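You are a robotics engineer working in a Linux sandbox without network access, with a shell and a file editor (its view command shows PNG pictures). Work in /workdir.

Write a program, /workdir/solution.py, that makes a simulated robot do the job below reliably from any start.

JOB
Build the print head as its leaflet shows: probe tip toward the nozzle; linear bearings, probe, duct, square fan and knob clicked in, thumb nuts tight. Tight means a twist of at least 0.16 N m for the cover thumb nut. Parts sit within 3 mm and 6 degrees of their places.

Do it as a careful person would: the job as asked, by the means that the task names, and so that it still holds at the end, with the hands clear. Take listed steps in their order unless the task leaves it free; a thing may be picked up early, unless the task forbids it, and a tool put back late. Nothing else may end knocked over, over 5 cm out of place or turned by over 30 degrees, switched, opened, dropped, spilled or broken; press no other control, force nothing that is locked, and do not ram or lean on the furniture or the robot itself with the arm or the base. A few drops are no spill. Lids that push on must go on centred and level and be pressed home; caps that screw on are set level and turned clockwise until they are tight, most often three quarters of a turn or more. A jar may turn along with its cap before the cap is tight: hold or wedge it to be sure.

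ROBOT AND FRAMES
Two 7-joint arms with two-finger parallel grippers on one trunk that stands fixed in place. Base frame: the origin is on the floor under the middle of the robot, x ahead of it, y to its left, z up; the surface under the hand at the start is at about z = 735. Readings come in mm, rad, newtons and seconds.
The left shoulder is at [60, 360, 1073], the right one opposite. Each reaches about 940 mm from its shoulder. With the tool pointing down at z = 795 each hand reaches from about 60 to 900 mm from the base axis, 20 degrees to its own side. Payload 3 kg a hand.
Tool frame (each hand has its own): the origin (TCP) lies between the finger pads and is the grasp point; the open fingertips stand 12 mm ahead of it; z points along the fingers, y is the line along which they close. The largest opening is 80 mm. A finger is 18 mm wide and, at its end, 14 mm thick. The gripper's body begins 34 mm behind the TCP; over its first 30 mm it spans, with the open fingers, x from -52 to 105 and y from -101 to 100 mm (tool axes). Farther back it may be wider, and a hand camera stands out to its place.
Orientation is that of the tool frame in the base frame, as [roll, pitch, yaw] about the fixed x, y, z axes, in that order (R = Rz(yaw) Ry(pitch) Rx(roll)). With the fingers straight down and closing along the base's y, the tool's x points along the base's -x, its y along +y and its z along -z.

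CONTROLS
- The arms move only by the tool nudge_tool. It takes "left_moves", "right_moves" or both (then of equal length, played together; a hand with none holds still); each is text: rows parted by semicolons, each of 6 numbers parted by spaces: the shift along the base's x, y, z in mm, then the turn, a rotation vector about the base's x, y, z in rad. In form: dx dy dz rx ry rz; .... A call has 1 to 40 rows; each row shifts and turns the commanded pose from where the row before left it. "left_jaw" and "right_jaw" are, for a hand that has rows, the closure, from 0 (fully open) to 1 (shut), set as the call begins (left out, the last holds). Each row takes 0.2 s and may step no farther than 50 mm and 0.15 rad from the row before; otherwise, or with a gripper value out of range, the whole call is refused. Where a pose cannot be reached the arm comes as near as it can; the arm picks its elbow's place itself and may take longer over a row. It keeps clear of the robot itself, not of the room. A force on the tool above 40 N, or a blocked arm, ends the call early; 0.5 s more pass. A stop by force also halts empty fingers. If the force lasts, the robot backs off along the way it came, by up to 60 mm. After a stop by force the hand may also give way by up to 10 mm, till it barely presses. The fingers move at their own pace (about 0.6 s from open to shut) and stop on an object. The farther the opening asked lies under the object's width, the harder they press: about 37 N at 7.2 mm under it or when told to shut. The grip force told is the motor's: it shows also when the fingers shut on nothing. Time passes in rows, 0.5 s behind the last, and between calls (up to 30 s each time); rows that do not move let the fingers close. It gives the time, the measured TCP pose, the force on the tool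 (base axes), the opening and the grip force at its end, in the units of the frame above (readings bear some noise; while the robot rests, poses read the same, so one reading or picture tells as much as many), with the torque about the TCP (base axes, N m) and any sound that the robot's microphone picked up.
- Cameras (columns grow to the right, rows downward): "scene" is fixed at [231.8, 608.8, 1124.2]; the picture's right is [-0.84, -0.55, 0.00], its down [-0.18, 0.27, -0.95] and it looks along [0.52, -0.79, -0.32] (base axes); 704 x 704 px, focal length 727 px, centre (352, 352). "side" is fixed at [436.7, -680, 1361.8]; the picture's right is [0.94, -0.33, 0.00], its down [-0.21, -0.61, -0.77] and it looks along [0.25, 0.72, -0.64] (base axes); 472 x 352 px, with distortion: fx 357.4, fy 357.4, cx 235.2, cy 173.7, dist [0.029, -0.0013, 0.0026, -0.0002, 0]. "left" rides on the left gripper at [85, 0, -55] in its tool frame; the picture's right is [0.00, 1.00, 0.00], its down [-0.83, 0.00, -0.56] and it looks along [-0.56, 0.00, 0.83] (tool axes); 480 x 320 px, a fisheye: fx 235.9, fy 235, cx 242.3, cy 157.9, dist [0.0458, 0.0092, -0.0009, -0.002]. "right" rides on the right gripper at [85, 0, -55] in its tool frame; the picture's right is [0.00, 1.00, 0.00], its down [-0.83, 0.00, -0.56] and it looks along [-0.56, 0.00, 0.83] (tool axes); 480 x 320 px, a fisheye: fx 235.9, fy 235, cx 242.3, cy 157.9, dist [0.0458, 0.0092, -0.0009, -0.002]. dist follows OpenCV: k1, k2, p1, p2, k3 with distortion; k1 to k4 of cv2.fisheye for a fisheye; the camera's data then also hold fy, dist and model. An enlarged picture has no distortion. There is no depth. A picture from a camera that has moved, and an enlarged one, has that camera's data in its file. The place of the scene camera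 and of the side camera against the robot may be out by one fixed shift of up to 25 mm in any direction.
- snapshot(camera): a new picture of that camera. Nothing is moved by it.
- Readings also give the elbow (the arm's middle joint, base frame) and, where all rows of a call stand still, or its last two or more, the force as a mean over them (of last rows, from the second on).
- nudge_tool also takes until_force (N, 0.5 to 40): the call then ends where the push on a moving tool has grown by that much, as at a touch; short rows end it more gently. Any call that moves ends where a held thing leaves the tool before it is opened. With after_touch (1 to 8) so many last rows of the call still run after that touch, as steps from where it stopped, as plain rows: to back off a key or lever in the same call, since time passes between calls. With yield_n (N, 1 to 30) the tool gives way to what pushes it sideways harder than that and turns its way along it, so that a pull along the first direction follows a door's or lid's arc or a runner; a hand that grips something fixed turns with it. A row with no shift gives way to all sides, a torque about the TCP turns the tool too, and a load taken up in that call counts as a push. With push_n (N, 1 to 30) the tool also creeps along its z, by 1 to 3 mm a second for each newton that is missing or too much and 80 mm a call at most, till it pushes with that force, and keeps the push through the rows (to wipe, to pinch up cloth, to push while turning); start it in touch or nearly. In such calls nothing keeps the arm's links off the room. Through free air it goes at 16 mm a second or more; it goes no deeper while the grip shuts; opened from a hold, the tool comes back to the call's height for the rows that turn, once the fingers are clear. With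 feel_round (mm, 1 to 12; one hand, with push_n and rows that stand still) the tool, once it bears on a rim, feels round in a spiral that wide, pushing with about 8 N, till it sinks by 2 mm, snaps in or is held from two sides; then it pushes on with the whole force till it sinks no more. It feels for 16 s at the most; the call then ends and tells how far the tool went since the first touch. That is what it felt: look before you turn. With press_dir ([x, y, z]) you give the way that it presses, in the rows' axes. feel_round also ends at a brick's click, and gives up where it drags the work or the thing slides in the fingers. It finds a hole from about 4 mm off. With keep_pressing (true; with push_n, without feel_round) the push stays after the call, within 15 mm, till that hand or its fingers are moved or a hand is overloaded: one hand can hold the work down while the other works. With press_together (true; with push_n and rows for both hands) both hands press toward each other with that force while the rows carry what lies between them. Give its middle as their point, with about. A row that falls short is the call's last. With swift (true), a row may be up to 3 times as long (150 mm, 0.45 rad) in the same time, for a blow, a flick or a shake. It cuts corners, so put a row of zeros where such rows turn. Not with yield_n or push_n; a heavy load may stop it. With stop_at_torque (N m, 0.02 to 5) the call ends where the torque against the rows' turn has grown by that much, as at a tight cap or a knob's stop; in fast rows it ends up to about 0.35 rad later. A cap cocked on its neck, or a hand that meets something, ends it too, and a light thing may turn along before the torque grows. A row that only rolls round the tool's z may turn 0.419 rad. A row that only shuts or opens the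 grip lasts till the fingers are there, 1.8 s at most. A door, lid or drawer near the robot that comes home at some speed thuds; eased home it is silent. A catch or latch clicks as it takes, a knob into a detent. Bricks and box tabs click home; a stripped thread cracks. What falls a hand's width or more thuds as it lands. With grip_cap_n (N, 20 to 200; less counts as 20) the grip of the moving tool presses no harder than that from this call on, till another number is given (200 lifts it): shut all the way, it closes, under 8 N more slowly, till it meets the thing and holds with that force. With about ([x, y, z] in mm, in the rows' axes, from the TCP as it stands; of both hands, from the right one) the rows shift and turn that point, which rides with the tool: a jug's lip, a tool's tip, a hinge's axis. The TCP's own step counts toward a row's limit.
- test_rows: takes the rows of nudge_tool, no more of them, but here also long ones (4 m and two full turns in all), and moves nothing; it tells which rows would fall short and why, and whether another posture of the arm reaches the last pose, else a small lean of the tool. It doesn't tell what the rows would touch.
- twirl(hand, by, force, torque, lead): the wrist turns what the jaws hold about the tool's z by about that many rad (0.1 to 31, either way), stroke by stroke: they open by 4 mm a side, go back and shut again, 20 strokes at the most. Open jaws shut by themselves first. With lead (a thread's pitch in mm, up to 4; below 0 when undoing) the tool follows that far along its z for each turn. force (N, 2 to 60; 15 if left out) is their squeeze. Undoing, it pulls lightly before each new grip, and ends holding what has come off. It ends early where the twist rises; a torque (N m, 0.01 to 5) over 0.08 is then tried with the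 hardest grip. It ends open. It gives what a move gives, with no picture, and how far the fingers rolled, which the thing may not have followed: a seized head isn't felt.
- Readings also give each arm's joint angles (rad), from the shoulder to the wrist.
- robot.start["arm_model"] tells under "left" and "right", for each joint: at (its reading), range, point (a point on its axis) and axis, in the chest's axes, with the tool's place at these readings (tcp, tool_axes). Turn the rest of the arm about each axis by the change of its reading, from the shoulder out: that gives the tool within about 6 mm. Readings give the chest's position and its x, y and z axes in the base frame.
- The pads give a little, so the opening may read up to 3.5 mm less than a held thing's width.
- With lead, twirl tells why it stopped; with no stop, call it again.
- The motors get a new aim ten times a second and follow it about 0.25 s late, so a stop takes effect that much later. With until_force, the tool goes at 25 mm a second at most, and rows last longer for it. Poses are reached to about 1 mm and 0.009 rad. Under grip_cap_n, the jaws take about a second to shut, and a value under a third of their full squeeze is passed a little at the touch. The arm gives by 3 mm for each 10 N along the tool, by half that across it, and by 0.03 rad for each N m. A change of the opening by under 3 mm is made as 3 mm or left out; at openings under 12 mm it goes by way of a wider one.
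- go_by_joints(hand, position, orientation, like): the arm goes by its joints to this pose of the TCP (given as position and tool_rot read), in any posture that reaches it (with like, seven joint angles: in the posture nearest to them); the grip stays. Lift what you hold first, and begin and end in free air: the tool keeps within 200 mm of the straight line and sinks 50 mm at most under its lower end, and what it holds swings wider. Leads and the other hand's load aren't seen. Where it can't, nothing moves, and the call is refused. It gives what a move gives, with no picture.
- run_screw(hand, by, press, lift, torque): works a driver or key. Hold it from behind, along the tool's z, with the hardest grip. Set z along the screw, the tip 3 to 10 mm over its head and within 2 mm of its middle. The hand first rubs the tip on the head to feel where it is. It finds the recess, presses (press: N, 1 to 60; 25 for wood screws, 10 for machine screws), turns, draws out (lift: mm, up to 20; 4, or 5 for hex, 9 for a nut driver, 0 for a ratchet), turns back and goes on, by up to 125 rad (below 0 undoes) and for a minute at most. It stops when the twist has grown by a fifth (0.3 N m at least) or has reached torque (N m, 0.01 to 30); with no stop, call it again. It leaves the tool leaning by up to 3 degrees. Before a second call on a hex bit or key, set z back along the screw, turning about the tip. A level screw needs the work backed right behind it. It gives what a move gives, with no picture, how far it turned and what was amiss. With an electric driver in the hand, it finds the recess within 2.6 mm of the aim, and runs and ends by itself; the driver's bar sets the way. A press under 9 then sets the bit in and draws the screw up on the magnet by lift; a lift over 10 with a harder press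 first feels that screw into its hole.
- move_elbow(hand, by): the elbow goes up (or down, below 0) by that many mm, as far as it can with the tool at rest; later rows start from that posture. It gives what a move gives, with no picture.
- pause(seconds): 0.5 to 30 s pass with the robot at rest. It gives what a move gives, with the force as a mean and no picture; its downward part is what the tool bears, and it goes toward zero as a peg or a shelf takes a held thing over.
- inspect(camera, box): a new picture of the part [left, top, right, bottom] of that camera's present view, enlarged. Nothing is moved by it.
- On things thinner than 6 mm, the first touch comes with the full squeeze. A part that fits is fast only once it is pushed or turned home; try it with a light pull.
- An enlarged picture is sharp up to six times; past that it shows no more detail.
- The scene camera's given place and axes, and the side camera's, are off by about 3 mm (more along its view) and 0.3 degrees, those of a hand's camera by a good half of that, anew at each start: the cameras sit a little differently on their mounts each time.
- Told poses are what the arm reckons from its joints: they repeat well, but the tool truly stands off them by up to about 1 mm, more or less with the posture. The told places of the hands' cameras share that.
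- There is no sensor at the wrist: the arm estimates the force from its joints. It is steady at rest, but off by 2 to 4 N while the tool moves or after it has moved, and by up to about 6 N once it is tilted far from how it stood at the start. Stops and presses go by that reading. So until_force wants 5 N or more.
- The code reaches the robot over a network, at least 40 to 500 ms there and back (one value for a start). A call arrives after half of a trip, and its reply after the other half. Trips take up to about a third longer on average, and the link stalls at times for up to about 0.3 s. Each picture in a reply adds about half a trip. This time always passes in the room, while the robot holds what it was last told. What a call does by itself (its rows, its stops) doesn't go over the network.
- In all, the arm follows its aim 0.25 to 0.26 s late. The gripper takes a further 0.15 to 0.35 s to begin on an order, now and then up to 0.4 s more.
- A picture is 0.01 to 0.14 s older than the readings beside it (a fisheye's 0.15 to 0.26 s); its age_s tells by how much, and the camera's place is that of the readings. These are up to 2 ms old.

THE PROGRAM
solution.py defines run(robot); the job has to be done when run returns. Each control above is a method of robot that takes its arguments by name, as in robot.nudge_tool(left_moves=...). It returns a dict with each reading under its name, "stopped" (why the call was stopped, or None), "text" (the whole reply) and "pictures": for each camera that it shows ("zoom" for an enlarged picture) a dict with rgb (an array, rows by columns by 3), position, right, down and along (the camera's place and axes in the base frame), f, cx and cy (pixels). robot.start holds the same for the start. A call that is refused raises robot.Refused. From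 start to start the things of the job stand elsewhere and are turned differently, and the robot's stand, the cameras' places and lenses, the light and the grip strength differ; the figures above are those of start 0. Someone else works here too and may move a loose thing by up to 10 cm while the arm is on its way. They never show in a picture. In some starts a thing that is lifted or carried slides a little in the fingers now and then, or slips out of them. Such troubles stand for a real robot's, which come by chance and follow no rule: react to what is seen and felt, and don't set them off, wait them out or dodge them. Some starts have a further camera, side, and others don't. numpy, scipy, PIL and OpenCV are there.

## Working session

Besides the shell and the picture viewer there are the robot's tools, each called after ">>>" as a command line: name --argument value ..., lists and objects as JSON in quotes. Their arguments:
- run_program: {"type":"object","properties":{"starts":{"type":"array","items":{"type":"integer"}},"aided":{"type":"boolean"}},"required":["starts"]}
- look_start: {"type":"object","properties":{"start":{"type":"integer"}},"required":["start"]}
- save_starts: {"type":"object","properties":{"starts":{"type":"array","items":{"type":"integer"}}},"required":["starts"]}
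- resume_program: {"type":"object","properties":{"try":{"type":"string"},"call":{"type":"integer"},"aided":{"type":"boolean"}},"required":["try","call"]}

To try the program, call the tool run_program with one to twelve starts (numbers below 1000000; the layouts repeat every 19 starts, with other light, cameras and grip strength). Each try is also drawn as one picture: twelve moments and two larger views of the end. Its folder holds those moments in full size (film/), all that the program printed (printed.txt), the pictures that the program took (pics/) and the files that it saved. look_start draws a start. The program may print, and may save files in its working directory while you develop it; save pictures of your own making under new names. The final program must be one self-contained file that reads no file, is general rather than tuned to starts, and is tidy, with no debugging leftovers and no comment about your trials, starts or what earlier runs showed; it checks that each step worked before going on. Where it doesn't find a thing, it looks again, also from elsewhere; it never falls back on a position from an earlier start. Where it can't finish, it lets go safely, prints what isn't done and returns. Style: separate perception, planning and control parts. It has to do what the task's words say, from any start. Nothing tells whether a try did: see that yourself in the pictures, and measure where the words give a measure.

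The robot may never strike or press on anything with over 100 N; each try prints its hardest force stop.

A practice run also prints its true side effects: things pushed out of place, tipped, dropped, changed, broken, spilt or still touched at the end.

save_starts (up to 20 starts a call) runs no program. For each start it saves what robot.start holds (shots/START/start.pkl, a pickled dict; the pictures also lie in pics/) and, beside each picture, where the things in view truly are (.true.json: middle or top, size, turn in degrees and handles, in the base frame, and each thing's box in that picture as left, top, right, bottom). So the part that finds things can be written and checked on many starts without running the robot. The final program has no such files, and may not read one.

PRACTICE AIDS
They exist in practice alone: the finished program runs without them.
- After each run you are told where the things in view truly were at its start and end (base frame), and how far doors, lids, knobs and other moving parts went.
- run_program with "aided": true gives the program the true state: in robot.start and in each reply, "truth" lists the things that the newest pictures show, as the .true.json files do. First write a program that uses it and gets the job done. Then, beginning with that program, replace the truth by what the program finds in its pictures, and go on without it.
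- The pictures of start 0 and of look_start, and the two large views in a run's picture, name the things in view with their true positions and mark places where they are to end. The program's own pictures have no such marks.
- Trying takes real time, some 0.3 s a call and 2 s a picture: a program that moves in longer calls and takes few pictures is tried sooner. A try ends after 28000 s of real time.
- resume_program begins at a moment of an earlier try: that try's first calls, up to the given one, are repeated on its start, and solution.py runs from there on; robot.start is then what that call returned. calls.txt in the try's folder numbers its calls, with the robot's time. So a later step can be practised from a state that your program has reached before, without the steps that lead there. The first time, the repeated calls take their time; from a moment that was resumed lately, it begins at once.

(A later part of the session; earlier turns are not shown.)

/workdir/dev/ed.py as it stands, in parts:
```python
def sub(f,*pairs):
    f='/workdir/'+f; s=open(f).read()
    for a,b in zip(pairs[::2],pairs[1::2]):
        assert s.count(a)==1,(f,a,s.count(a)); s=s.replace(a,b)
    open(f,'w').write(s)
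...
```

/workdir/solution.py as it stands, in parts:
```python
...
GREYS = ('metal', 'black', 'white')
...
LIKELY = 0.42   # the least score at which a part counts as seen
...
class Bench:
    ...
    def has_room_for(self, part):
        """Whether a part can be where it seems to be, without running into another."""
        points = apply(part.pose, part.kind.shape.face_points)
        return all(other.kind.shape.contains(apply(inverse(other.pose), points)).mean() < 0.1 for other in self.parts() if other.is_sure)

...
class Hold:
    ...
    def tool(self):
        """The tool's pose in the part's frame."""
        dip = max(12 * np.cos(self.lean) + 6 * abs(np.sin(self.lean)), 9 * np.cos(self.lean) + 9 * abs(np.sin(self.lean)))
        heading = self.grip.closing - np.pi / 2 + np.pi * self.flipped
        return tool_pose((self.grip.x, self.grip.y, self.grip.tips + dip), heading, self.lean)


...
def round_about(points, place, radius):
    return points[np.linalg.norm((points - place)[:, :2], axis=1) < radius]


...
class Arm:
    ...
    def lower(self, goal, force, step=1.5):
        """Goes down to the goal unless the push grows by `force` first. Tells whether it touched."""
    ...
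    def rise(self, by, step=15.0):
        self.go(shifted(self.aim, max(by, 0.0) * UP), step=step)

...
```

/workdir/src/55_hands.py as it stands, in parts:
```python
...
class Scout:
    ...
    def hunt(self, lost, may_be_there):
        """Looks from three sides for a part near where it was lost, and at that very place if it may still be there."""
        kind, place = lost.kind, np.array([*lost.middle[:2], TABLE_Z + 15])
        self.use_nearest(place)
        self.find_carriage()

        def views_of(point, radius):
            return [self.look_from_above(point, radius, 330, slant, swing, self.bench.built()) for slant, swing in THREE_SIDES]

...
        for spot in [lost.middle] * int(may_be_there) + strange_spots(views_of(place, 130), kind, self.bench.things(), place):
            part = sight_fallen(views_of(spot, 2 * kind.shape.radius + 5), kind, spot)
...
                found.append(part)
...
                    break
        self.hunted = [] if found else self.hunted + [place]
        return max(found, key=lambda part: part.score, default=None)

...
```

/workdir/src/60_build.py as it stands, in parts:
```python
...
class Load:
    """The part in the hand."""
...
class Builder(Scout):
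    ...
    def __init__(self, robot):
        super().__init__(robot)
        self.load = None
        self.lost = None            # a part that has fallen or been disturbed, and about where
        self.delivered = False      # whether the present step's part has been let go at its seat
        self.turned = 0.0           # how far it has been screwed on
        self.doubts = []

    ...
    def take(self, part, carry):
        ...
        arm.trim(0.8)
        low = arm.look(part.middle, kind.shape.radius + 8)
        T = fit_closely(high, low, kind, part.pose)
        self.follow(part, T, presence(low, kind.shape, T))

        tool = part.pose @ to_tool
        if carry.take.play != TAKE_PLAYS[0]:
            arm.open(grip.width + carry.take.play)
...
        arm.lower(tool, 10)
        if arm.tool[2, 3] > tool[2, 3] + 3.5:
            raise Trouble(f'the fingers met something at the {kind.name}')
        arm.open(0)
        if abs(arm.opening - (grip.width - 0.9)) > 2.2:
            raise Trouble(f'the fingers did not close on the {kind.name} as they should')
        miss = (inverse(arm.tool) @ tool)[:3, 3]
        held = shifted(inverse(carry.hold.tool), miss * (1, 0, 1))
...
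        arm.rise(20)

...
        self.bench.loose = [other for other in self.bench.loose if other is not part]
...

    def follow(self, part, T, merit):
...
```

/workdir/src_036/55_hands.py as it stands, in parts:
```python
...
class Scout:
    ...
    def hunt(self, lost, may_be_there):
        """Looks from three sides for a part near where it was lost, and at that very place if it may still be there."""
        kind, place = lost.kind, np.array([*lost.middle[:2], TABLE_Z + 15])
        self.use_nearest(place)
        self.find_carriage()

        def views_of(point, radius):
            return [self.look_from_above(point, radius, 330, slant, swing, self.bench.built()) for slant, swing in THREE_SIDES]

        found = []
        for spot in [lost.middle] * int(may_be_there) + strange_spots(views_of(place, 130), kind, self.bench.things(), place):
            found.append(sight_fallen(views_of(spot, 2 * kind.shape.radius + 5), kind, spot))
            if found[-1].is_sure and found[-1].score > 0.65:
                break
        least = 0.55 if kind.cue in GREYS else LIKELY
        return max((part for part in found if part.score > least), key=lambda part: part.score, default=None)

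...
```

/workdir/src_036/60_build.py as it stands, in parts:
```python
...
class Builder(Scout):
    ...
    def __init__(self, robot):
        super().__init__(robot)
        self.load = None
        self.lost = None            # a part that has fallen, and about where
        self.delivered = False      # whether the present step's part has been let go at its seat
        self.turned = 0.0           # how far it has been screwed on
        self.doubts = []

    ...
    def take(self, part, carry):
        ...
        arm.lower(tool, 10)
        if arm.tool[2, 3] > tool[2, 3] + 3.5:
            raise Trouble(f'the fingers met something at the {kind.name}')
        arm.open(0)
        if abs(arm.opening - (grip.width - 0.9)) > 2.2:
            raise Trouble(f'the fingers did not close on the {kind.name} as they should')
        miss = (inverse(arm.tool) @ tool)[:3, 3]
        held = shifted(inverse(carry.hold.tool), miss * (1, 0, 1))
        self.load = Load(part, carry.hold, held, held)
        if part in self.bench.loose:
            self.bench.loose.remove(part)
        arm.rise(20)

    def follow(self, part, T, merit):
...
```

View /workdir/pics/a.png

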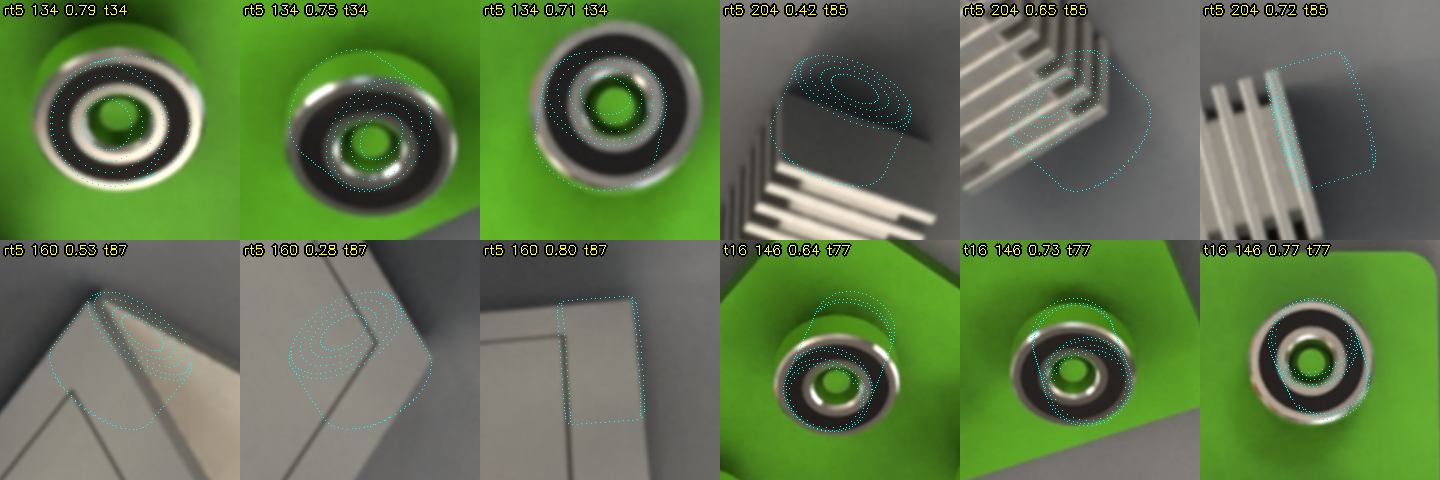

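```bash
cd /workdir/dev; python3 - <<'EOF'
from ed import sub
sub('src/55_hands.py',
'''        found = []
        for spot in [lost.middle]''','''        found, clear_match = [], 0.79 if kind.cue in GREYS else 0.68
        for spot in [lost.middle]''',
'''            if part.score > (0.55 if kind.cue in GREYS else LIKELY) and self.bench.has_room_for(part):
                found.append(part)
                if part.is_sure and part.score > 0.65:
                    break
''','''            unlikely_place = self.hunted or len(round_about(self.bench.clutter, part.middle, 20))
            if part.score > clear_match - (0 if unlikely_place else 0.24) and self.bench.has_room_for(part):
                found.append(part)
                if part.score > clear_match:
                    break
''')
sub('src/60_build.py',
'''        arm.lower(tool, 10)
        if arm.tool[2, 3] > tool[2, 3] + 3.5:''','''        self.touch(part)
        arm.lower(tool, 10)
        if arm.tool[2, 3] > tool[2, 3] + 3.5:''',
'''        self.load = Load(part, carry.hold, held, held)
        if part in self.bench.loose:
            self.bench.loose.remove(part)
        arm.rise(20)
''','''        self.load, self.lost = Load(part, carry.hold, held, held), None
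        arm.rise(20)

    def touch(self, part):
        """Notes that the fingers are about to touch a part, which counts as lost until it is held or seen again."""
        self.bench.loose = [other for other in self.bench.loose if other is not part]
        self.lost = part
''',
'''        self.bench.loose = [other for other in self.bench.loose if other is not part]
        arm, self.lost = self.arm, part
''','''        self.touch(part)
        arm = self.arm
''',
'''# a part that has fallen, and about where''','''# a part that has fallen or been disturbed, and about where''')
EOF
cd ..; sed -n '/    def hunt/,/    def sight_again/p' src/55_hands.py; dev/build.sh; python3 dev/unused.py; cp -r src src_040
```

```text
    def hunt(self, lost, may_be_there):
        """Looks from three sides for a part near where it was lost, and at that very place if it may still be there."""
        kind, place = lost.kind, np.array([*lost.middle[:2], TABLE_Z + 15])
        self.use_nearest(place)
        self.find_carriage()

        def views_of(point, radius):
            return [self.look_from_above(point, radius, 330, slant, swing, self.bench.built()) for slant, swing in THREE_SIDES]

        found, clear_match = [], 0.79 if kind.cue in GREYS else 0.68
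        for spot in [lost.middle] * int(may_be_there) + strange_spots(views_of(place, 130), kind, self.bench.things(), place):
            part = sight_fallen(views_of(spot, 2 * kind.shape.radius + 5), kind, spot)
            unlikely_place = self.hunted or len(round_about(self.bench.clutter, part.middle, 20))
            if part.score > clear_match - (0 if unlikely_place else 0.24) and self.bench.has_room_for(part):
                found.append(part)
                if part.score > clear_match:
                    break
        self.hunted = [] if found else self.hunted + [place]
        return max(found, key=lambda part: part.score, default=None)

    def place_to_hunt(self):
        """Of the places that have not been searched for a lost part, the nearest to where it was lost."""
        start = self.hunted[0] if self.hunted else self.bench.carriage[:3, 3]
        return min(self.tiles(3, 5), key=lambda place: (sum(np.linalg.norm(place - tried) < 50 for tried in self.hunted),
                                                        np.linalg.norm(place - start)))

    def sight_again(self, part):
unused defs []
unused attrs []
dups []
long lines 5 147
["print(f'Trying again: {trouble}')", "print(f'Gave up: {trouble}')", "print('Not mounted: ' + ', '.join(missing) if missing else 'The print head is built.')", "print(f'In doubt: {doubt}')"]
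```

```bash
cd /workdir/dev; python3 - <<'EOF'
from ed import sub
sub('src/60_build.py','''if other is not part]
        self.lost = part
''','''if other is not part]
        self.lost, self.hunted = part, []
''')
EOF
cd ..; dev/build.sh; rm -rf src_040; cp -r src src_040; cmp solution.py <(cat src/*.py) && echo clean
```

```text
clean
```

>>> run_program --starts '[125,126,127,128,129,130,131,132,133,134,135,136]' --aided false

```text
start 125: the program ran to its end; ended at 1082 s after 646 calls; force stops 0; side effects: none; picture: runs/040_start125/film.png
truly, at the start (base frame, mm): head carriage middle [605.0, 84.0, 767.0], turned -1.0 degrees; extruder motor middle [451.0, 348.0, 763.0], turned -152.0 degrees; extruder body middle [558.0, 268.0, 744.0], turned -100.0 degrees; drive gear middle [376.0, 311.0, 742.0], turned -165.0 degrees; idler wheel middle [653.0, 258.0, 740.0], turned -170.0 degrees; extruder cover middle [460.0, 268.0, 738.0], turned 172.0 degrees; hot end middle [511.0, -93.0, 743.0], turned 179.0 degrees; round blower middle [370.0, 110.0, 742.0], turned -166.0 degrees; cover thumb nut middle [444.0, 117.0, 741.0], turned 26.0 degrees; cover thumb nut middle [361.0, 195.0, 741.0], turned 147.0 degrees; feed knob middle [418.0, 205.0, 740.0], turned 37.0 degrees; square fan middle [443.0, -197.0, 740.0], turned 5.0 degrees; air duct middle [494.0, 4.0, 746.0], turned -97.0 degrees; bed probe middle [434.0, 47.0, 741.0], turned 31.0 degrees; linear bearing middle [339.0, 265.0, 742.0], turned -164.0 degrees; linear bearing middle [369.0, 11.0, 742.0], turned -121.0 degrees
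truly, at the end (base frame, mm): head carriage middle [613.0, 95.0, 767.0], turned -18.0 degrees; extruder motor middle [612.0, 118.0, 769.0], turned -108.0 degrees; extruder body middle [612.0, 118.0, 774.0], turned -18.0 degrees; drive gear middle [612.0, 118.0, 774.0], turned 177.0 degrees; idler wheel middle [596.0, 123.0, 776.0], turned 123.0 degrees; extruder cover middle [612.0, 118.0, 786.0], turned 162.0 degrees; hot end middle [587.0, 69.0, 773.0], turned -18.0 degrees; round blower middle [636.0, 55.0, 748.0], turned -18.0 degrees; cover thumb nut middle [572.0, 131.0, 796.0], turned 8.0 degrees; cover thumb nut middle [652.0, 105.0, 796.0], turned -177.0 degrees; feed knob middle [612.0, 118.0, 796.0], turned 108.0 degrees; square fan middle [592.0, 81.0, 787.0], turned -18.0 degrees; air duct middle [605.0, 28.0, 753.0], turned -18.0 degrees; bed probe middle [553.0, 76.0, 755.0], turned -18.0 degrees; linear bearing middle [596.0, 166.0, 748.0], turned 162.0 degrees; linear bearing middle [653.0, 148.0, 748.0], turned 162.0 degrees
The print head is built.

start 126: the program ran to its end; ended at 1191 s after 695 calls; force stops 0; side effects: none; picture: runs/040_start126/film.png
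truly, at the start (base frame, mm): head carriage middle [600.0, 10.0, 767.0], turned -91.0 degrees; extruder motor middle [736.0, 175.0, 763.0], turned 72.0 degrees; extruder body middle [617.0, 229.0, 744.0], turned 42.0 degrees; drive gear middle [481.0, 195.0, 742.0], turned 107.0 degrees; idler wheel middle [406.0, 39.0, 740.0], turned -50.0 degrees; extruder cover middle [453.0, 267.0, 738.0], turned 139.0 degrees; hot end middle [593.0, -157.0, 743.0], turned 134.0 degrees; round blower middle [571.0, -255.0, 742.0], turned 144.0 degrees; cover thumb nut middle [488.0, 48.0, 741.0], turned -114.0 degrees; cover thumb nut middle [469.0, 135.0, 741.0], turned 12.0 degrees; feed knob middle [561.0, 113.0, 740.0], turned 35.0 degrees; square fan middle [741.0, -46.0, 740.0], turned 173.0 degrees; air duct middle [531.0, -143.0, 746.0], turned -126.0 degrees; bed probe middle [434.0, -283.0, 741.0], turned 0.0 degrees; linear bearing middle [666.0, -161.0, 742.0], turned -144.0 degrees; linear bearing middle [652.0, -279.0, 742.0], turned -4.0 degrees
truly, at the end (base frame, mm): head carriage middle [590.0, 25.0, 767.0], turned -113.0 degrees; extruder motor middle [613.0, 23.0, 769.0], turned 67.0 degrees; extruder body middle [613.0, 24.0, 774.0], turned -113.0 degrees; drive gear middle [614.0, 23.0, 774.0], turned 92.0 degrees; idler wheel middle [620.0, 39.0, 776.0], turned 7.0 degrees; extruder cover middle [613.0, 24.0, 786.0], turned -113.0 degrees; hot end middle [566.0, 52.0, 773.0], turned -114.0 degrees; round blower middle [547.0, 5.0, 748.0], turned -113.0 degrees; cover thumb nut middle [630.0, 62.0, 796.0], turned 170.0 degrees; cover thumb nut middle [596.0, -15.0, 796.0], turned -94.0 degrees; feed knob middle [613.0, 23.0, 796.0], turned 21.0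 degrees; square fan middle [578.0, 47.0, 787.0], turned 157.0 degrees; air duct middle [524.0, 39.0, 753.0], turned -113.0 degrees; bed probe middle [577.0, 86.0, 755.0], turned -113.0 degrees; linear bearing middle [639.0, -21.0, 748.0], turned 67.0 degrees; linear bearing middle [663.0, 35.0, 748.0], turned 67.0 degrees
Trying again: the bearing is not where it was seen
Trying again: the bearing did not go in as it was held
Trying again: the left hand stopped in row 6 (left hand): the held thing left the tool; the commanded pose is now the measured one
Trying again: the knob is not where it was seen
The print head is built.

start 127: the program ran to its end; ended at 1832 s after 749 calls; force stops 0; side effects: none; picture: runs/040_start127/film.png
truly, at the start (base frame, mm): head carriage middle [779.0, -14.0, 767.0], turned -126.0 degrees; extruder motor middle [657.0, 244.0, 763.0], turned -165.0 degrees; extruder body middle [822.0, 228.0, 744.0], turned 171.0 degrees; drive gear middle [599.0, 287.0, 742.0], turned 95.0 degrees; idler wheel middle [557.0, 295.0, 740.0], turned -87.0 degrees; extruder cover middle [541.0, 167.0, 738.0], turned -170.0 degrees; hot end middle [711.0, 143.0, 743.0], turned 165.0 degrees; round blower middle [675.0, -234.0, 742.0], turned -24.0 degrees; cover thumb nut middle [619.0, 111.0, 741.0], turned -48.0 degrees; cover thumb nut middle [559.0, 72.0, 741.0], turned -149.0 degrees; feed knob middle [485.0, 97.0, 740.0], turned -116.0 degrees; square fan middle [633.0, -51.0, 740.0], turned -117.0 degrees; air duct middle [632.0, -156.0, 746.0], turned -68.0 degrees; bed probe middle [648.0, -332.0, 741.0], turned -137.0 degrees; linear bearing middle [560.0, -79.0, 742.0], turned -100.0 degrees; linear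 bearing middle [693.0, -297.0, 742.0], turned 77.0 degrees
truly, at the end (base frame, mm): head carriage middle [712.0, 5.0, 767.0], turned -116.0 degrees; extruder motor middle [735.0, 3.0, 769.0], turned 64.0 degrees; extruder body middle [735.0, 3.0, 774.0], turned -116.0 degrees; drive gear middle [735.0, 3.0, 774.0], turned -131.0 degrees; idler wheel middle [742.0, 18.0, 776.0], turned -93.0 degrees; extruder cover middle [735.0, 3.0, 786.0], turned 64.0 degrees; hot end middle [689.0, 34.0, 773.0], turned -116.0 degrees; round blower middle [668.0, -13.0, 748.0], turned -116.0 degrees; cover thumb nut middle [889.0, 100.0, 741.0], turned -116.0 degrees; cover thumb nut middle [559.0, 72.0, 741.0], turned -149.0 degrees; feed knob middle [485.0, 97.0, 740.0], turned -116.0 degrees; square fan middle [625.0, -82.0, 740.0], turned -180.0 degrees; air duct middle [647.0, 22.0, 753.0], turned -116.0 degrees; bed probe middle [702.0, 67.0, 755.0], turned -116.0 degrees; linear bearing middle [759.0, -42.0, 748.0], turned 64.0 degrees; linear bearing middle [785.0, 12.0, 748.0], turned 65.0 degrees
Trying again: the blower is not where it was seen
Trying again: the fingers did not close on the thumb nut
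Trying again: the fingers cannot get at the thumb nut
Trying again: the fingers cannot get at the thumb nut
Trying again: the fingers cannot get at the thumb nut
Trying again: the fingers cannot get at the thumb nut
Trying again: the fingers cannot get at the thumb nut
Trying again: the fingers cannot get at the thumb nut
Trying again: the fingers cannot get at the thumb nut
Trying again: the fingers missed the thumb nut
Trying again: the fingers cannot get at the thumb nut
Trying again: the thumb nut is not where it was seen
Trying again: the thumb nut is not where it was seen
Trying again: the fingers cannot get at the thumb nut
Gave up: the fingers cannot get at the thumb nut
Not mounted: thumb nut, thumb nut, knob, square fan

start 128: the program ran to its end; ended at 1053 s after 699 calls; force stops 0; side effects: none; picture: runs/040_start128/film.png
truly, at the start (base frame, mm): head carriage middle [553.0, -1.0, 767.0], turned 85.0 degrees; extruder motor middle [515.0, 275.0, 763.0], turned -41.0 degrees; extruder body middle [621.0, 179.0, 744.0], turned 11.0 degrees; drive gear middle [347.0, 142.0, 742.0], turned 32.0 degrees; idler wheel middle [480.0, 155.0, 740.0], turned 11.0 degrees; extruder cover middle [376.0, 248.0, 738.0], turned 119.0 degrees; hot end middle [641.0, -149.0, 743.0], turned -20.0 degrees; round blower middle [563.0, -296.0, 742.0], turned 146.0 degrees; cover thumb nut middle [532.0, 123.0, 741.0], turned -81.0 degrees; cover thumb nut middle [435.0, -141.0, 741.0], turned -179.0 degrees; feed knob middle [494.0, -128.0, 740.0], turned -161.0 degrees; square fan middle [414.0, 98.0, 740.0], turned -163.0 degrees; air duct middle [424.0, -28.0, 746.0], turned -126.0 degrees; bed probe middle [683.0, -270.0, 741.0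], turned -43.0 degrees; linear bearing middle [402.0, 26.0, 742.0], turned -70.0 degrees; linear bearing middle [498.0, -172.0, 742.0], turned 16.0 degrees
truly, at the end (base frame, mm): head carriage middle [567.0, -11.0, 767.0], turned 54.0 degrees; extruder motor middle [544.0, -4.0, 769.0], turned -36.0 degrees; extruder body middle [544.0, -4.0, 774.0], turned 54.0 degrees; drive gear middle [544.0, -4.0, 774.0], turned 85.0 degrees; idler wheel middle [534.0, -18.0, 776.0], turned 35.0 degrees; extruder cover middle [544.0, -4.0, 786.0], turned 54.0 degrees; hot end middle [584.0, -43.0, 773.0], turned 54.0 degrees; round blower middle [613.0, -1.0, 748.0], turned 54.0 degrees; cover thumb nut middle [569.0, 30.0, 796.0], turned -140.0 degrees; cover thumb nut middle [519.0, -38.0, 796.0], turned -108.0 degrees; feed knob middle [544.0, -4.0, 796.0], turned 160.0 degrees; square fan middle [573.0, -36.0, 787.0], turned -36.0 degrees; air duct middle [627.0, -39.0, 753.0], turned 54.0 degrees; bed probe middle [566.0, -73.0, 755.0], turned 53.0 degrees; linear bearing middle [493.0, -4.0, 748.0], turned 54.0 degrees; linear bearing middle [529.0, 44.0, 748.0], turned 54.0 degrees
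The print head is built.

start 129: the program ran to its end; ended at 1085 s after 619 calls; force stops 0; side effects: none; picture: runs/040_start129/film.png
truly, at the start (base frame, mm): head carriage middle [521.0, 14.0, 767.0], turned -87.0 degrees; extruder motor middle [466.0, 241.0, 763.0], turned -61.0 degrees; extruder body middle [564.0, 188.0, 744.0], turned 170.0 degrees; drive gear middle [372.0, 5.0, 742.0], turned 87.0 degrees; idler wheel middle [405.0, 116.0, 740.0], turned -88.0 degrees; extruder cover middle [369.0, 228.0, 738.0], turned 8.0 degrees; hot end middle [548.0, -202.0, 743.0], turned -22.0 degrees; round blower middle [575.0, -316.0, 742.0], turned 136.0 degrees; cover thumb nut middle [384.0, 54.0, 741.0], turned 63.0 degrees; cover thumb nut middle [355.0, 142.0, 741.0], turned -33.0 degrees; feed knob middle [703.0, 24.0, 740.0], turned -157.0 degrees; square fan middle [614.0, -198.0, 740.0], turned -112.0 degrees; air duct middle [466.0, -162.0, 746.0], turned -89.0 degrees; bed probe middle [525.0, -100.0, 741.0], turned -127.0 degrees; linear bearing middle [523.0, 132.0, 742.0], turned 18.0 degrees; linear bearing middle [381.0, -304.0, 742.0], turned 100.0 degrees
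truly, at the end (base frame, mm): head carriage middle [526.0, 14.0, 767.0], turned -90.0 degrees; extruder motor middle [549.0, 21.0, 769.0], turned -180.0 degrees; extruder body middle [548.0, 22.0, 774.0], turned -90.0 degrees; drive gear middle [549.0, 21.0, 774.0], turned 137.0 degrees; idler wheel middle [548.0, 39.0, 776.0], turned 11.0 degrees; extruder cover middle [548.0, 22.0, 786.0], turned 90.0 degrees; hot end middle [493.0, 29.0, 773.0], turned -89.0 degrees; round blower middle [495.0, -22.0, 748.0], turned -90.0 degrees; cover thumb nut middle [548.0, 64.0, 796.0], turned 103.0 degrees; cover thumb nut middle [549.0, -20.0, 796.0], turned 47.0 degrees; feed knob middle [549.0, 21.0, 796.0], turned 104.0 degrees; square fan middle [506.0, 29.0, 787.0], turned -180.0 degrees; air duct middle [461.0, 0.0, 753.0], turned -89.0 degrees; bed probe middle [490.0, 64.0, 755.0], turned -90.0 degrees; linear bearing middle [590.0, 52.0, 748.0], turned 90.0 degrees; linear bearing middle [590.0, -8.0, 748.0], turned -90.0 degrees
Trying again: the bearing slid in the fingers
The print head is built.

start 130: the program ran to its end; ended at 1415 s after 786 calls; force stops 0; side effects: none; picture: runs/040_start130/film.png
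truly, at the start (base frame, mm): head carriage middle [527.0, 85.0, 767.0], turned -101.0 degrees; extruder motor middle [672.0, 74.0, 763.0], turned 18.0 degrees; extruder body middle [609.0, 273.0, 744.0], turned 59.0 degrees; drive gear middle [371.0, 233.0, 742.0], turned 88.0 degrees; idler wheel middle [385.0, 326.0, 740.0], turned 3.0 degrees; extruder cover middle [479.0, 299.0, 738.0], turned -124.0 degrees; hot end middle [619.0, -58.0, 743.0], turned -49.0 degrees; round blower middle [570.0, -247.0, 742.0], turned -70.0 degrees; cover thumb nut middle [380.0, 93.0, 741.0], turned -159.0 degrees; cover thumb nut middle [398.0, 148.0, 741.0], turned 112.0 degrees; feed knob middle [503.0, 201.0, 740.0], turned -4.0 degrees; square fan middle [630.0, -163.0, 740.0], turned -151.0 degrees; air duct middle [475.0, -95.0, 746.0], turned -119.0 degrees; bed probe middle [477.0, -225.0, 741.0], turned -173.0 degrees; linear bearing middle [522.0, -106.0, 742.0], turned 58.0 degrees; linear bearing middle [416.0, 192.0, 742.0], turned -75.0 degrees
truly, at the end (base frame, mm): head carriage middle [525.0, 90.0, 767.0], turned -108.0 degrees; extruder motor middle [549.0, 90.0, 769.0], turned -108.0 degrees; extruder body middle [548.0, 90.0, 774.0], turned -109.0 degrees; drive gear middle [549.0, 90.0, 774.0], turned 74.0 degrees; idler wheel middle [554.0, 106.0, 776.0], turned -145.0 degrees; extruder cover middle [548.0, 90.0, 786.0], turned -109.0 degrees; hot end middle [499.0, 116.0, 773.0], turned -109.0 degrees; round blower middle [484.0, 67.0, 748.0], turned -109.0 degrees; cover thumb nut middle [535.0, 51.0, 796.0], turned -146.0 degrees; cover thumb nut middle [562.0, 130.0, 796.0], turned 123.0 degrees; feed knob middle [549.0, 90.0, 796.0],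 turned 16.0 degrees; square fan middle [511.0, 111.0, 787.0], turned -18.0 degrees; air duct middle [458.0, 98.0, 753.0], turned -108.0 degrees; bed probe middle [507.0, 150.0, 755.0], turned -108.0 degrees; linear bearing middle [578.0, 49.0, 748.0], turned -108.0 degrees; linear bearing middle [597.0, 106.0, 748.0], turned 72.0 degrees
Trying again: the probe slid in the fingers
Trying again: the right hand stopped in row 10 (right hand): the held thing left the tool; the commanded pose is now the measured one
Trying again: the hot end is not where it was seen
Trying again: the left hand stopped in row 8 (left hand): the held thing left the tool; the commanded pose is now the measured one
Trying again: the cover slid in the fingers
Trying again: the left hand stopped in row 4 (left hand): the held thing left the tool; the commanded pose is now the measured one
The print head is built.

start 131: the program ran to its end; ended at 1097 s after 681 calls; force stops 0; side effects: none; picture: runs/040_start131/film.png
truly, at the start (base frame, mm): head carriage middle [531.0, 10.0, 767.0], turned -106.0 degrees; extruder motor middle [395.0, -52.0, 763.0], turned -25.0 degrees; extruder body middle [614.0, 207.0, 744.0], turned -76.0 degrees; drive gear middle [604.0, 117.0, 742.0], turned 90.0 degrees; idler wheel middle [621.0, -181.0, 740.0], turned 31.0 degrees; extruder cover middle [398.0, 240.0, 738.0], turned 103.0 degrees; hot end middle [700.0, 67.0, 743.0], turned 72.0 degrees; round blower middle [539.0, -168.0, 742.0], turned -116.0 degrees; cover thumb nut middle [680.0, 8.0, 741.0], turned -173.0 degrees; cover thumb nut middle [399.0, 128.0, 741.0], turned 99.0 degrees; feed knob middle [462.0, -302.0, 740.0], turned -1.0 degrees; square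 fan middle [524.0, -330.0, 740.0], turned -59.0 degrees; air duct middle [464.0, -109.0, 746.0], turned -99.0 degrees; bed probe middle [338.0, -185.0, 741.0], turned -63.0 degrees; linear bearing middle [454.0, 125.0, 742.0], turned 56.0 degrees; linear bearing middle [574.0, -248.0, 742.0], turned 36.0 degrees
truly, at the end (base frame, mm): head carriage middle [519.0, 25.0, 767.0], turned -130.0 degrees; extruder motor middle [541.0, 17.0, 769.0], turned -130.0 degrees; extruder body middle [541.0, 17.0, 774.0], turned -130.0 degrees; drive gear middle [541.0, 17.0, 774.0], turned 9.0 degrees; idler wheel middle [552.0, 30.0, 776.0], turned 22.0 degrees; extruder cover middle [541.0, 17.0, 786.0], turned 50.0 degrees; hot end middle [504.0, 59.0, 773.0], turned -130.0 degrees; round blower middle [473.0, 19.0, 748.0], turned -130.0 degrees; cover thumb nut middle [568.0, 49.0, 796.0], turned -27.0 degrees; cover thumb nut middle [514.0, -15.0, 796.0], turned 108.0 degrees; feed knob middle [541.0, 17.0, 796.0], turned 32.0 degrees; square fan middle [514.0, 50.0, 787.0], turned 140.0 degrees; air duct middle [460.0, 58.0, 753.0], turned -130.0 degrees; bed probe middle [524.0, 87.0, 755.0], turned -130.0 degrees; linear bearing middle [553.0, -32.0, 748.0], turned 50.0 degrees; linear bearing middle [591.0, 14.0, 748.0], turned 49.0 degrees
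Trying again: the bearing is not where it was seen
Trying again: the cover slid in the fingers
Trying again: the left hand stopped in row 6 (left hand): the held thing left the tool; the commanded pose is now the measured one
The print head is built.

start 132: the program ran to its end; ended at 917 s after 620 calls; force stops 0; side effects: none; picture: runs/040_start132/film.png
truly, at the start (base frame, mm): head carriage middle [626.0, 69.0, 767.0], turned 93.0 degrees; extruder motor middle [388.0, 284.0, 763.0], turned 46.0 degrees; extruder body middle [455.0, 172.0, 744.0], turned 50.0 degrees; drive gear middle [501.0, -22.0, 742.0], turned -118.0 degrees; idler wheel middle [348.0, 209.0, 740.0], turned 65.0 degrees; extruder cover middle [358.0, 131.0, 738.0], turned 113.0 degrees; hot end middle [687.0, 233.0, 743.0], turned -66.0 degrees; round blower middle [746.0, -170.0, 742.0], turned 62.0 degrees; cover thumb nut middle [516.0, 277.0, 741.0], turned 13.0 degrees; cover thumb nut middle [475.0, 86.0, 741.0], turned 116.0 degrees; feed knob middle [491.0, -79.0, 740.0], turned -122.0 degrees; square fan middle [442.0, -13.0, 740.0], turned 90.0 degrees; air duct middle [539.0, -41.0, 746.0], turned -98.0 degrees; bed probe middle [594.0, -111.0, 741.0], turned -11.0 degrees; linear bearing middle [644.0, -155.0, 742.0], turned -103.0 degrees; linear bearing middle [629.0, -202.0, 742.0], turned -92.0 degrees
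truly, at the end (base frame, mm): head carriage middle [641.0, 58.0, 767.0], turned 75.0 degrees; extruder motor middle [618.0, 55.0, 769.0], turned -105.0 degrees; extruder body middle [618.0, 55.0, 774.0], turned 75.0 degrees; drive gear middle [618.0, 55.0, 774.0], turned 167.0 degrees; idler wheel middle [613.0, 39.0, 776.0], turned 115.0 degrees; extruder cover middle [618.0, 56.0, 786.0], turned 75.0 degrees; hot end middle [669.0, 34.0, 773.0], turned 75.0 degrees; round blower middle [680.0, 83.0, 748.0], turned 75.0 degrees; cover thumb nut middle [629.0, 96.0, 796.0], turned -40.0 degrees; cover thumb nut middle [606.0, 15.0, 796.0], turned 175.0 degrees; feed knob middle [618.0, 55.0, 796.0], turned -67.0 degrees; square fan middle [656.0, 37.0, 787.0], turned 165.0 degrees; air duct middle [708.0, 53.0, 753.0], turned 75.0 degrees; bed probe middle [662.0, -1.0, 755.0], turned 75.0 degrees; linear bearing middle [570.0, 38.0, 748.0], turned -105.0 degrees; linear bearing middle [586.0, 95.0, 748.0], turned -105.0 degrees
The print head is built.

start 133: the program ran to its end; ended at 1286 s after 769 calls; force stops 0; side effects: none; picture: runs/040_start133/film.png
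truly, at the start (base frame, mm): head carriage middle [772.0, -65.0, 767.0], turned -89.0 degrees; extruder motor middle [667.0, 136.0, 763.0], turned -132.0 degrees; extruder body middle [540.0, 48.0, 744.0], turned 159.0 degrees; drive gear middle [651.0, 78.0, 742.0], turned 97.0 degrees; idler wheel middle [573.0, 120.0, 740.0], turned 176.0 degrees; extruder cover middle [802.0, 244.0, 738.0], turned 32.0 degrees; hot end middle [536.0, -344.0, 743.0], turned -14.0 degrees; round blower middle [720.0, -280.0, 742.0], turned 45.0 degrees; cover thumb nut middle [651.0, -151.0, 741.0], turned 43.0 degrees; cover thumb nut middle [647.0, 243.0, 741.0], turned 88.0 degrees; feed knob middle [732.0, 81.0, 740.0], turned 45.0 degrees; square fan middle [716.0, -190.0, 740.0], turned 3.0 degrees; air duct middle [623.0, -67.0, 746.0], turned -85.0 degrees; bed probe middle [614.0, -318.0, 741.0], turned 33.0 degrees; linear bearing middle [625.0, -2.0, 742.0], turned -132.0 degrees; linear bearing middle [501.0, -62.0, 742.0], turned -1.0 degrees
truly, at the end (base frame, mm): head carriage middle [690.0, -24.0, 767.0], turned -107.0 degrees; extruder motor middle [713.0, -23.0, 769.0], turned -107.0 degrees; extruder body middle [713.0, -23.0, 774.0], turned -106.0 degrees; drive gear middle [713.0, -23.0, 774.0], turned 71.0 degrees; idler wheel middle [718.0, -7.0, 776.0], turned -130.0 degrees; extruder cover middle [713.0, -23.0, 786.0], turned -107.0 degrees; hot end middle [663.0, 1.0, 773.0], turned -107.0 degrees; round blower middle [650.0, -48.0, 748.0], turned -107.0 degrees; cover thumb nut middle [701.0, -63.0, 796.0], turned -22.0 degrees; cover thumb nut middle [725.0, 17.0, 796.0], turned 91.0 degrees; feed knob middle [713.0, -23.0, 796.0], turned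 139.0 degrees; square fan middle [675.0, -3.0, 787.0], turned 163.0 degrees; air duct middle [623.0, -17.0, 753.0], turned -107.0 degrees; bed probe middle [670.0, 35.0, 755.0], turned -107.0 degrees; linear bearing middle [744.0, -63.0, 748.0], turned -107.0 degrees; linear bearing middle [761.0, -6.0, 748.0], turned 73.0 degrees
Trying again: the bearing is not where it was seen
Trying again: the hot end slid in the fingers
Trying again: there is no room to lay the hot end down
Trying again: the hot end did not go in as it was held
Trying again: the right hand stopped in row 4 (right hand): the held thing left the tool; the commanded pose is now the measured one
The print head is built.

start 134: the program ran to its end; ended at 1814 s after 951 calls; force stops 1, the hardest at 40 N; side effects: none; picture: runs/040_start134/film.png
truly, at the start (base frame, mm): head carriage middle [554.0, 3.0, 767.0], turned -166.0 degrees; extruder motor middle [562.0, 244.0, 763.0], turned 95.0 degrees; extruder body middle [725.0, 222.0, 744.0], turned 79.0 degrees; drive gear middle [675.0, -88.0, 742.0], turned -151.0 degrees; idler wheel middle [401.0, 45.0, 740.0], turned -19.0 degrees; extruder cover middle [444.0, 239.0, 738.0], turned 77.0 degrees; hot end middle [683.0, 86.0, 743.0], turned 16.0 degrees; round blower middle [636.0, -209.0, 742.0], turned -4.0 degrees; cover thumb nut middle [528.0, -123.0, 741.0], turned -118.0 degrees; cover thumb nut middle [436.0, -54.0, 741.0], turned -180.0 degrees; feed knob middle [619.0, 186.0, 740.0], turned -78.0 degrees; square fan middle [737.0, -208.0, 740.0], turned -74.0 degrees; air duct middle [624.0, -124.0, 746.0], turned -65.0 degrees; bed probe middle [570.0, -300.0, 741.0], turned -56.0 degrees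; linear bearing middle [591.0, 125.0, 742.0], turned 124.0 degrees; linear bearing middle [741.0, 3.0, 742.0], turned 92.0 degrees
truly, at the end (base frame, mm): head carriage middle [565.0, 17.0, 767.0], turned 178.0 degrees; extruder motor middle [573.0, -6.0, 769.0], turned 88.0 degrees; extruder body middle [573.0, -6.0, 774.0], turned 178.0 degrees; drive gear middle [573.0, -6.0, 774.0], turned -165.0 degrees; idler wheel middle [590.0, -6.0, 776.0], turned -20.0 degrees; extruder cover middle [573.0, -5.0, 786.0], turned -2.0 degrees; hot end middle [583.0, 49.0, 773.0], turned 178.0 degrees; round blower middle [532.0, 49.0, 748.0], turned 178.0 degrees; cover thumb nut middle [615.0, -7.0, 796.0], turned 157.0 degrees; cover thumb nut middle [531.0, -4.0, 796.0], turned 129.0 degrees; feed knob middle [573.0, -6.0, 796.0], turned -101.0 degrees; square fan middle [582.0, 36.0, 787.0], turned -2.0 degrees; air duct middle [555.0, 83.0, 753.0], turned 178.0 degrees; bed probe middle [618.0, 51.0, 755.0], turned 178.0 degrees; linear bearing middle [601.0, -47.0, 748.0], turned 179.0 degrees; linear bearing middle [541.0, -45.0, 748.0], turned 178.0 degrees
Trying again: the bearing is not where it was seen
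Trying again: no bearing was found
Trying again: no bearing was found
Trying again: no bearing was found
The print head is built.

start 135: the program ran to its end; ended at 1286 s after 672 calls; force stops 0; side effects: none; picture: runs/040_start135/film.png
truly, at the start (base frame, mm): head carriage middle [598.0, -91.0, 767.0], turned -89.0 degrees; extruder motor middle [720.0, -14.0, 763.0], turned 89.0 degrees; extruder body middle [601.0, 177.0, 744.0], turned 67.0 degrees; drive gear middle [416.0, 71.0, 742.0], turned -76.0 degrees; idler wheel middle [504.0, 12.0, 740.0], turned 134.0 degrees; extruder cover middle [442.0, 149.0, 738.0], turned 80.0 degrees; hot end middle [629.0, -227.0, 743.0], turned 47.0 degrees; round blower middle [588.0, -426.0, 742.0], turned -90.0 degrees; cover thumb nut middle [430.0, -48.0, 741.0], turned 96.0 degrees; cover thumb nut middle [568.0, 10.0, 741.0], turned 116.0 degrees; feed knob middle [487.0, -50.0, 740.0], turned -3.0 degrees; square fan middle [743.0, -259.0, 740.0], turned 139.0 degrees; air duct middle [544.0, -256.0, 746.0], turned -65.0 degrees; bed probe middle [630.0, -282.0, 741.0], turned -83.0 degrees; linear bearing middle [397.0, -392.0, 742.0], turned 20.0 degrees; linear bearing middle [397.0, -183.0, 743.0], turned 70.0 degrees
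truly, at the end (base frame, mm): head carriage middle [599.0, -87.0, 767.0], turned -94.0 degrees; extruder motor middle [622.0, -80.0, 769.0], turned 86.0 degrees; extruder body middle [622.0, -81.0, 774.0], turned -94.0 degrees; drive gear middle [622.0, -80.0, 774.0], turned -70.0 degrees; idler wheel middle [623.0, -64.0, 776.0], turned 171.0 degrees; extruder cover middle [622.0, -81.0, 786.0], turned 86.0 degrees; hot end middle [568.0, -69.0, 773.0], turned -94.0 degrees; round blower middle [566.0, -120.0, 748.0], turned -94.0 degrees; cover thumb nut middle [625.0, -39.0, 796.0], turned 48.0 degrees; cover thumb nut middle [619.0, -123.0, 796.0], turned 26.0 degrees; feed knob middle [622.0, -80.0, 796.0], turned 15.0 degrees; square fan middle [581.0, -70.0, 787.0], turned 176.0 degrees; air duct middle [533.0, -95.0, 753.0], turned -94.0 degrees; bed probe middle [567.0, -34.0, 755.0], turned -94.0 degrees; linear bearing middle [665.0, -54.0, 748.0], turned -94.0 degrees; linear bearing middle [661.0, -114.0, 748.0], turned -94.0 degrees
Trying again: the right hand stopped in row 17 (right hand): the held thing left the tool; the commanded pose is now the measured one
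Trying again: the left hand stopped in row 11 (left hand): the held thing left the tool; the commanded pose is now the measured one
The print head is built.

start 136: the program ran to its end; ended at 985 s after 669 calls; force stops 0; side effects: none; picture: runs/040_start136/film.png
truly, at the start (base frame, mm): head carriage middle [512.0, -9.0, 767.0], turned -9.0 degrees; extruder motor middle [706.0, 107.0, 763.0], turned 159.0 degrees; extruder body middle [643.0, 238.0, 744.0], turned -82.0 degrees; drive gear middle [461.0, 212.0, 742.0], turned 27.0 degrees; idler wheel middle [550.0, -150.0, 740.0], turned -160.0 degrees; extruder cover middle [527.0, 197.0, 738.0], turned 119.0 degrees; hot end middle [676.0, 18.0, 743.0], turned -3.0 degrees; round blower middle [611.0, -307.0, 742.0], turned -21.0 degrees; cover thumb nut middle [391.0, 206.0, 741.0], turned 53.0 degrees; cover thumb nut middle [369.0, -69.0, 741.0], turned -125.0 degrees; feed knob middle [396.0, -123.0, 740.0], turned -140.0 degrees; square fan middle [696.0, -165.0, 740.0], turned 27.0 degrees; air duct middle [488.0, -207.0, 746.0], turned -70.0 degrees; bed probe middle [511.0, -343.0, 741.0], turned -164.0 degrees; linear bearing middle [627.0, -106.0, 742.0], turned -108.0 degrees; linear bearing middle [387.0, 63.0, 742.0], turned 145.0 degrees
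truly, at the end (base frame, mm): head carriage middle [514.0, 3.0, 767.0], turned -31.0 degrees; extruder motor middle [519.0, 26.0, 769.0], turned 59.0 degrees; extruder body middle [519.0, 25.0, 774.0], turned -31.0 degrees; drive gear middle [519.0, 26.0, 774.0], turned -15.0 degrees; idler wheel middle [504.0, 34.0, 776.0], turned 157.0 degrees; extruder cover middle [519.0, 26.0, 786.0], turned 149.0 degrees; hot end middle [483.0, -17.0, 773.0], turned -31.0 degrees; round blower middle [528.0, -42.0, 748.0], turned -31.0 degrees; cover thumb nut middle [482.0, 48.0, 796.0], turned 59.0 degrees; cover thumb nut middle [554.0, 4.0, 796.0], turned 44.0 degrees; feed knob middle [519.0, 26.0, 796.0], turned 149.0 degrees; square fan middle [490.0, -6.0, 787.0], turned 59.0 degrees; air duct middle [491.0, -60.0, 753.0], turned -31.0 degrees; bed probe middle [452.0, -2.0, 755.0], turned -32.0 degrees; linear bearing middle [565.0, 45.0, 748.0], turned -31.0 degrees; linear bearing middle [514.0, 76.0, 748.0], turned -31.0 degrees
The print head is built.
```

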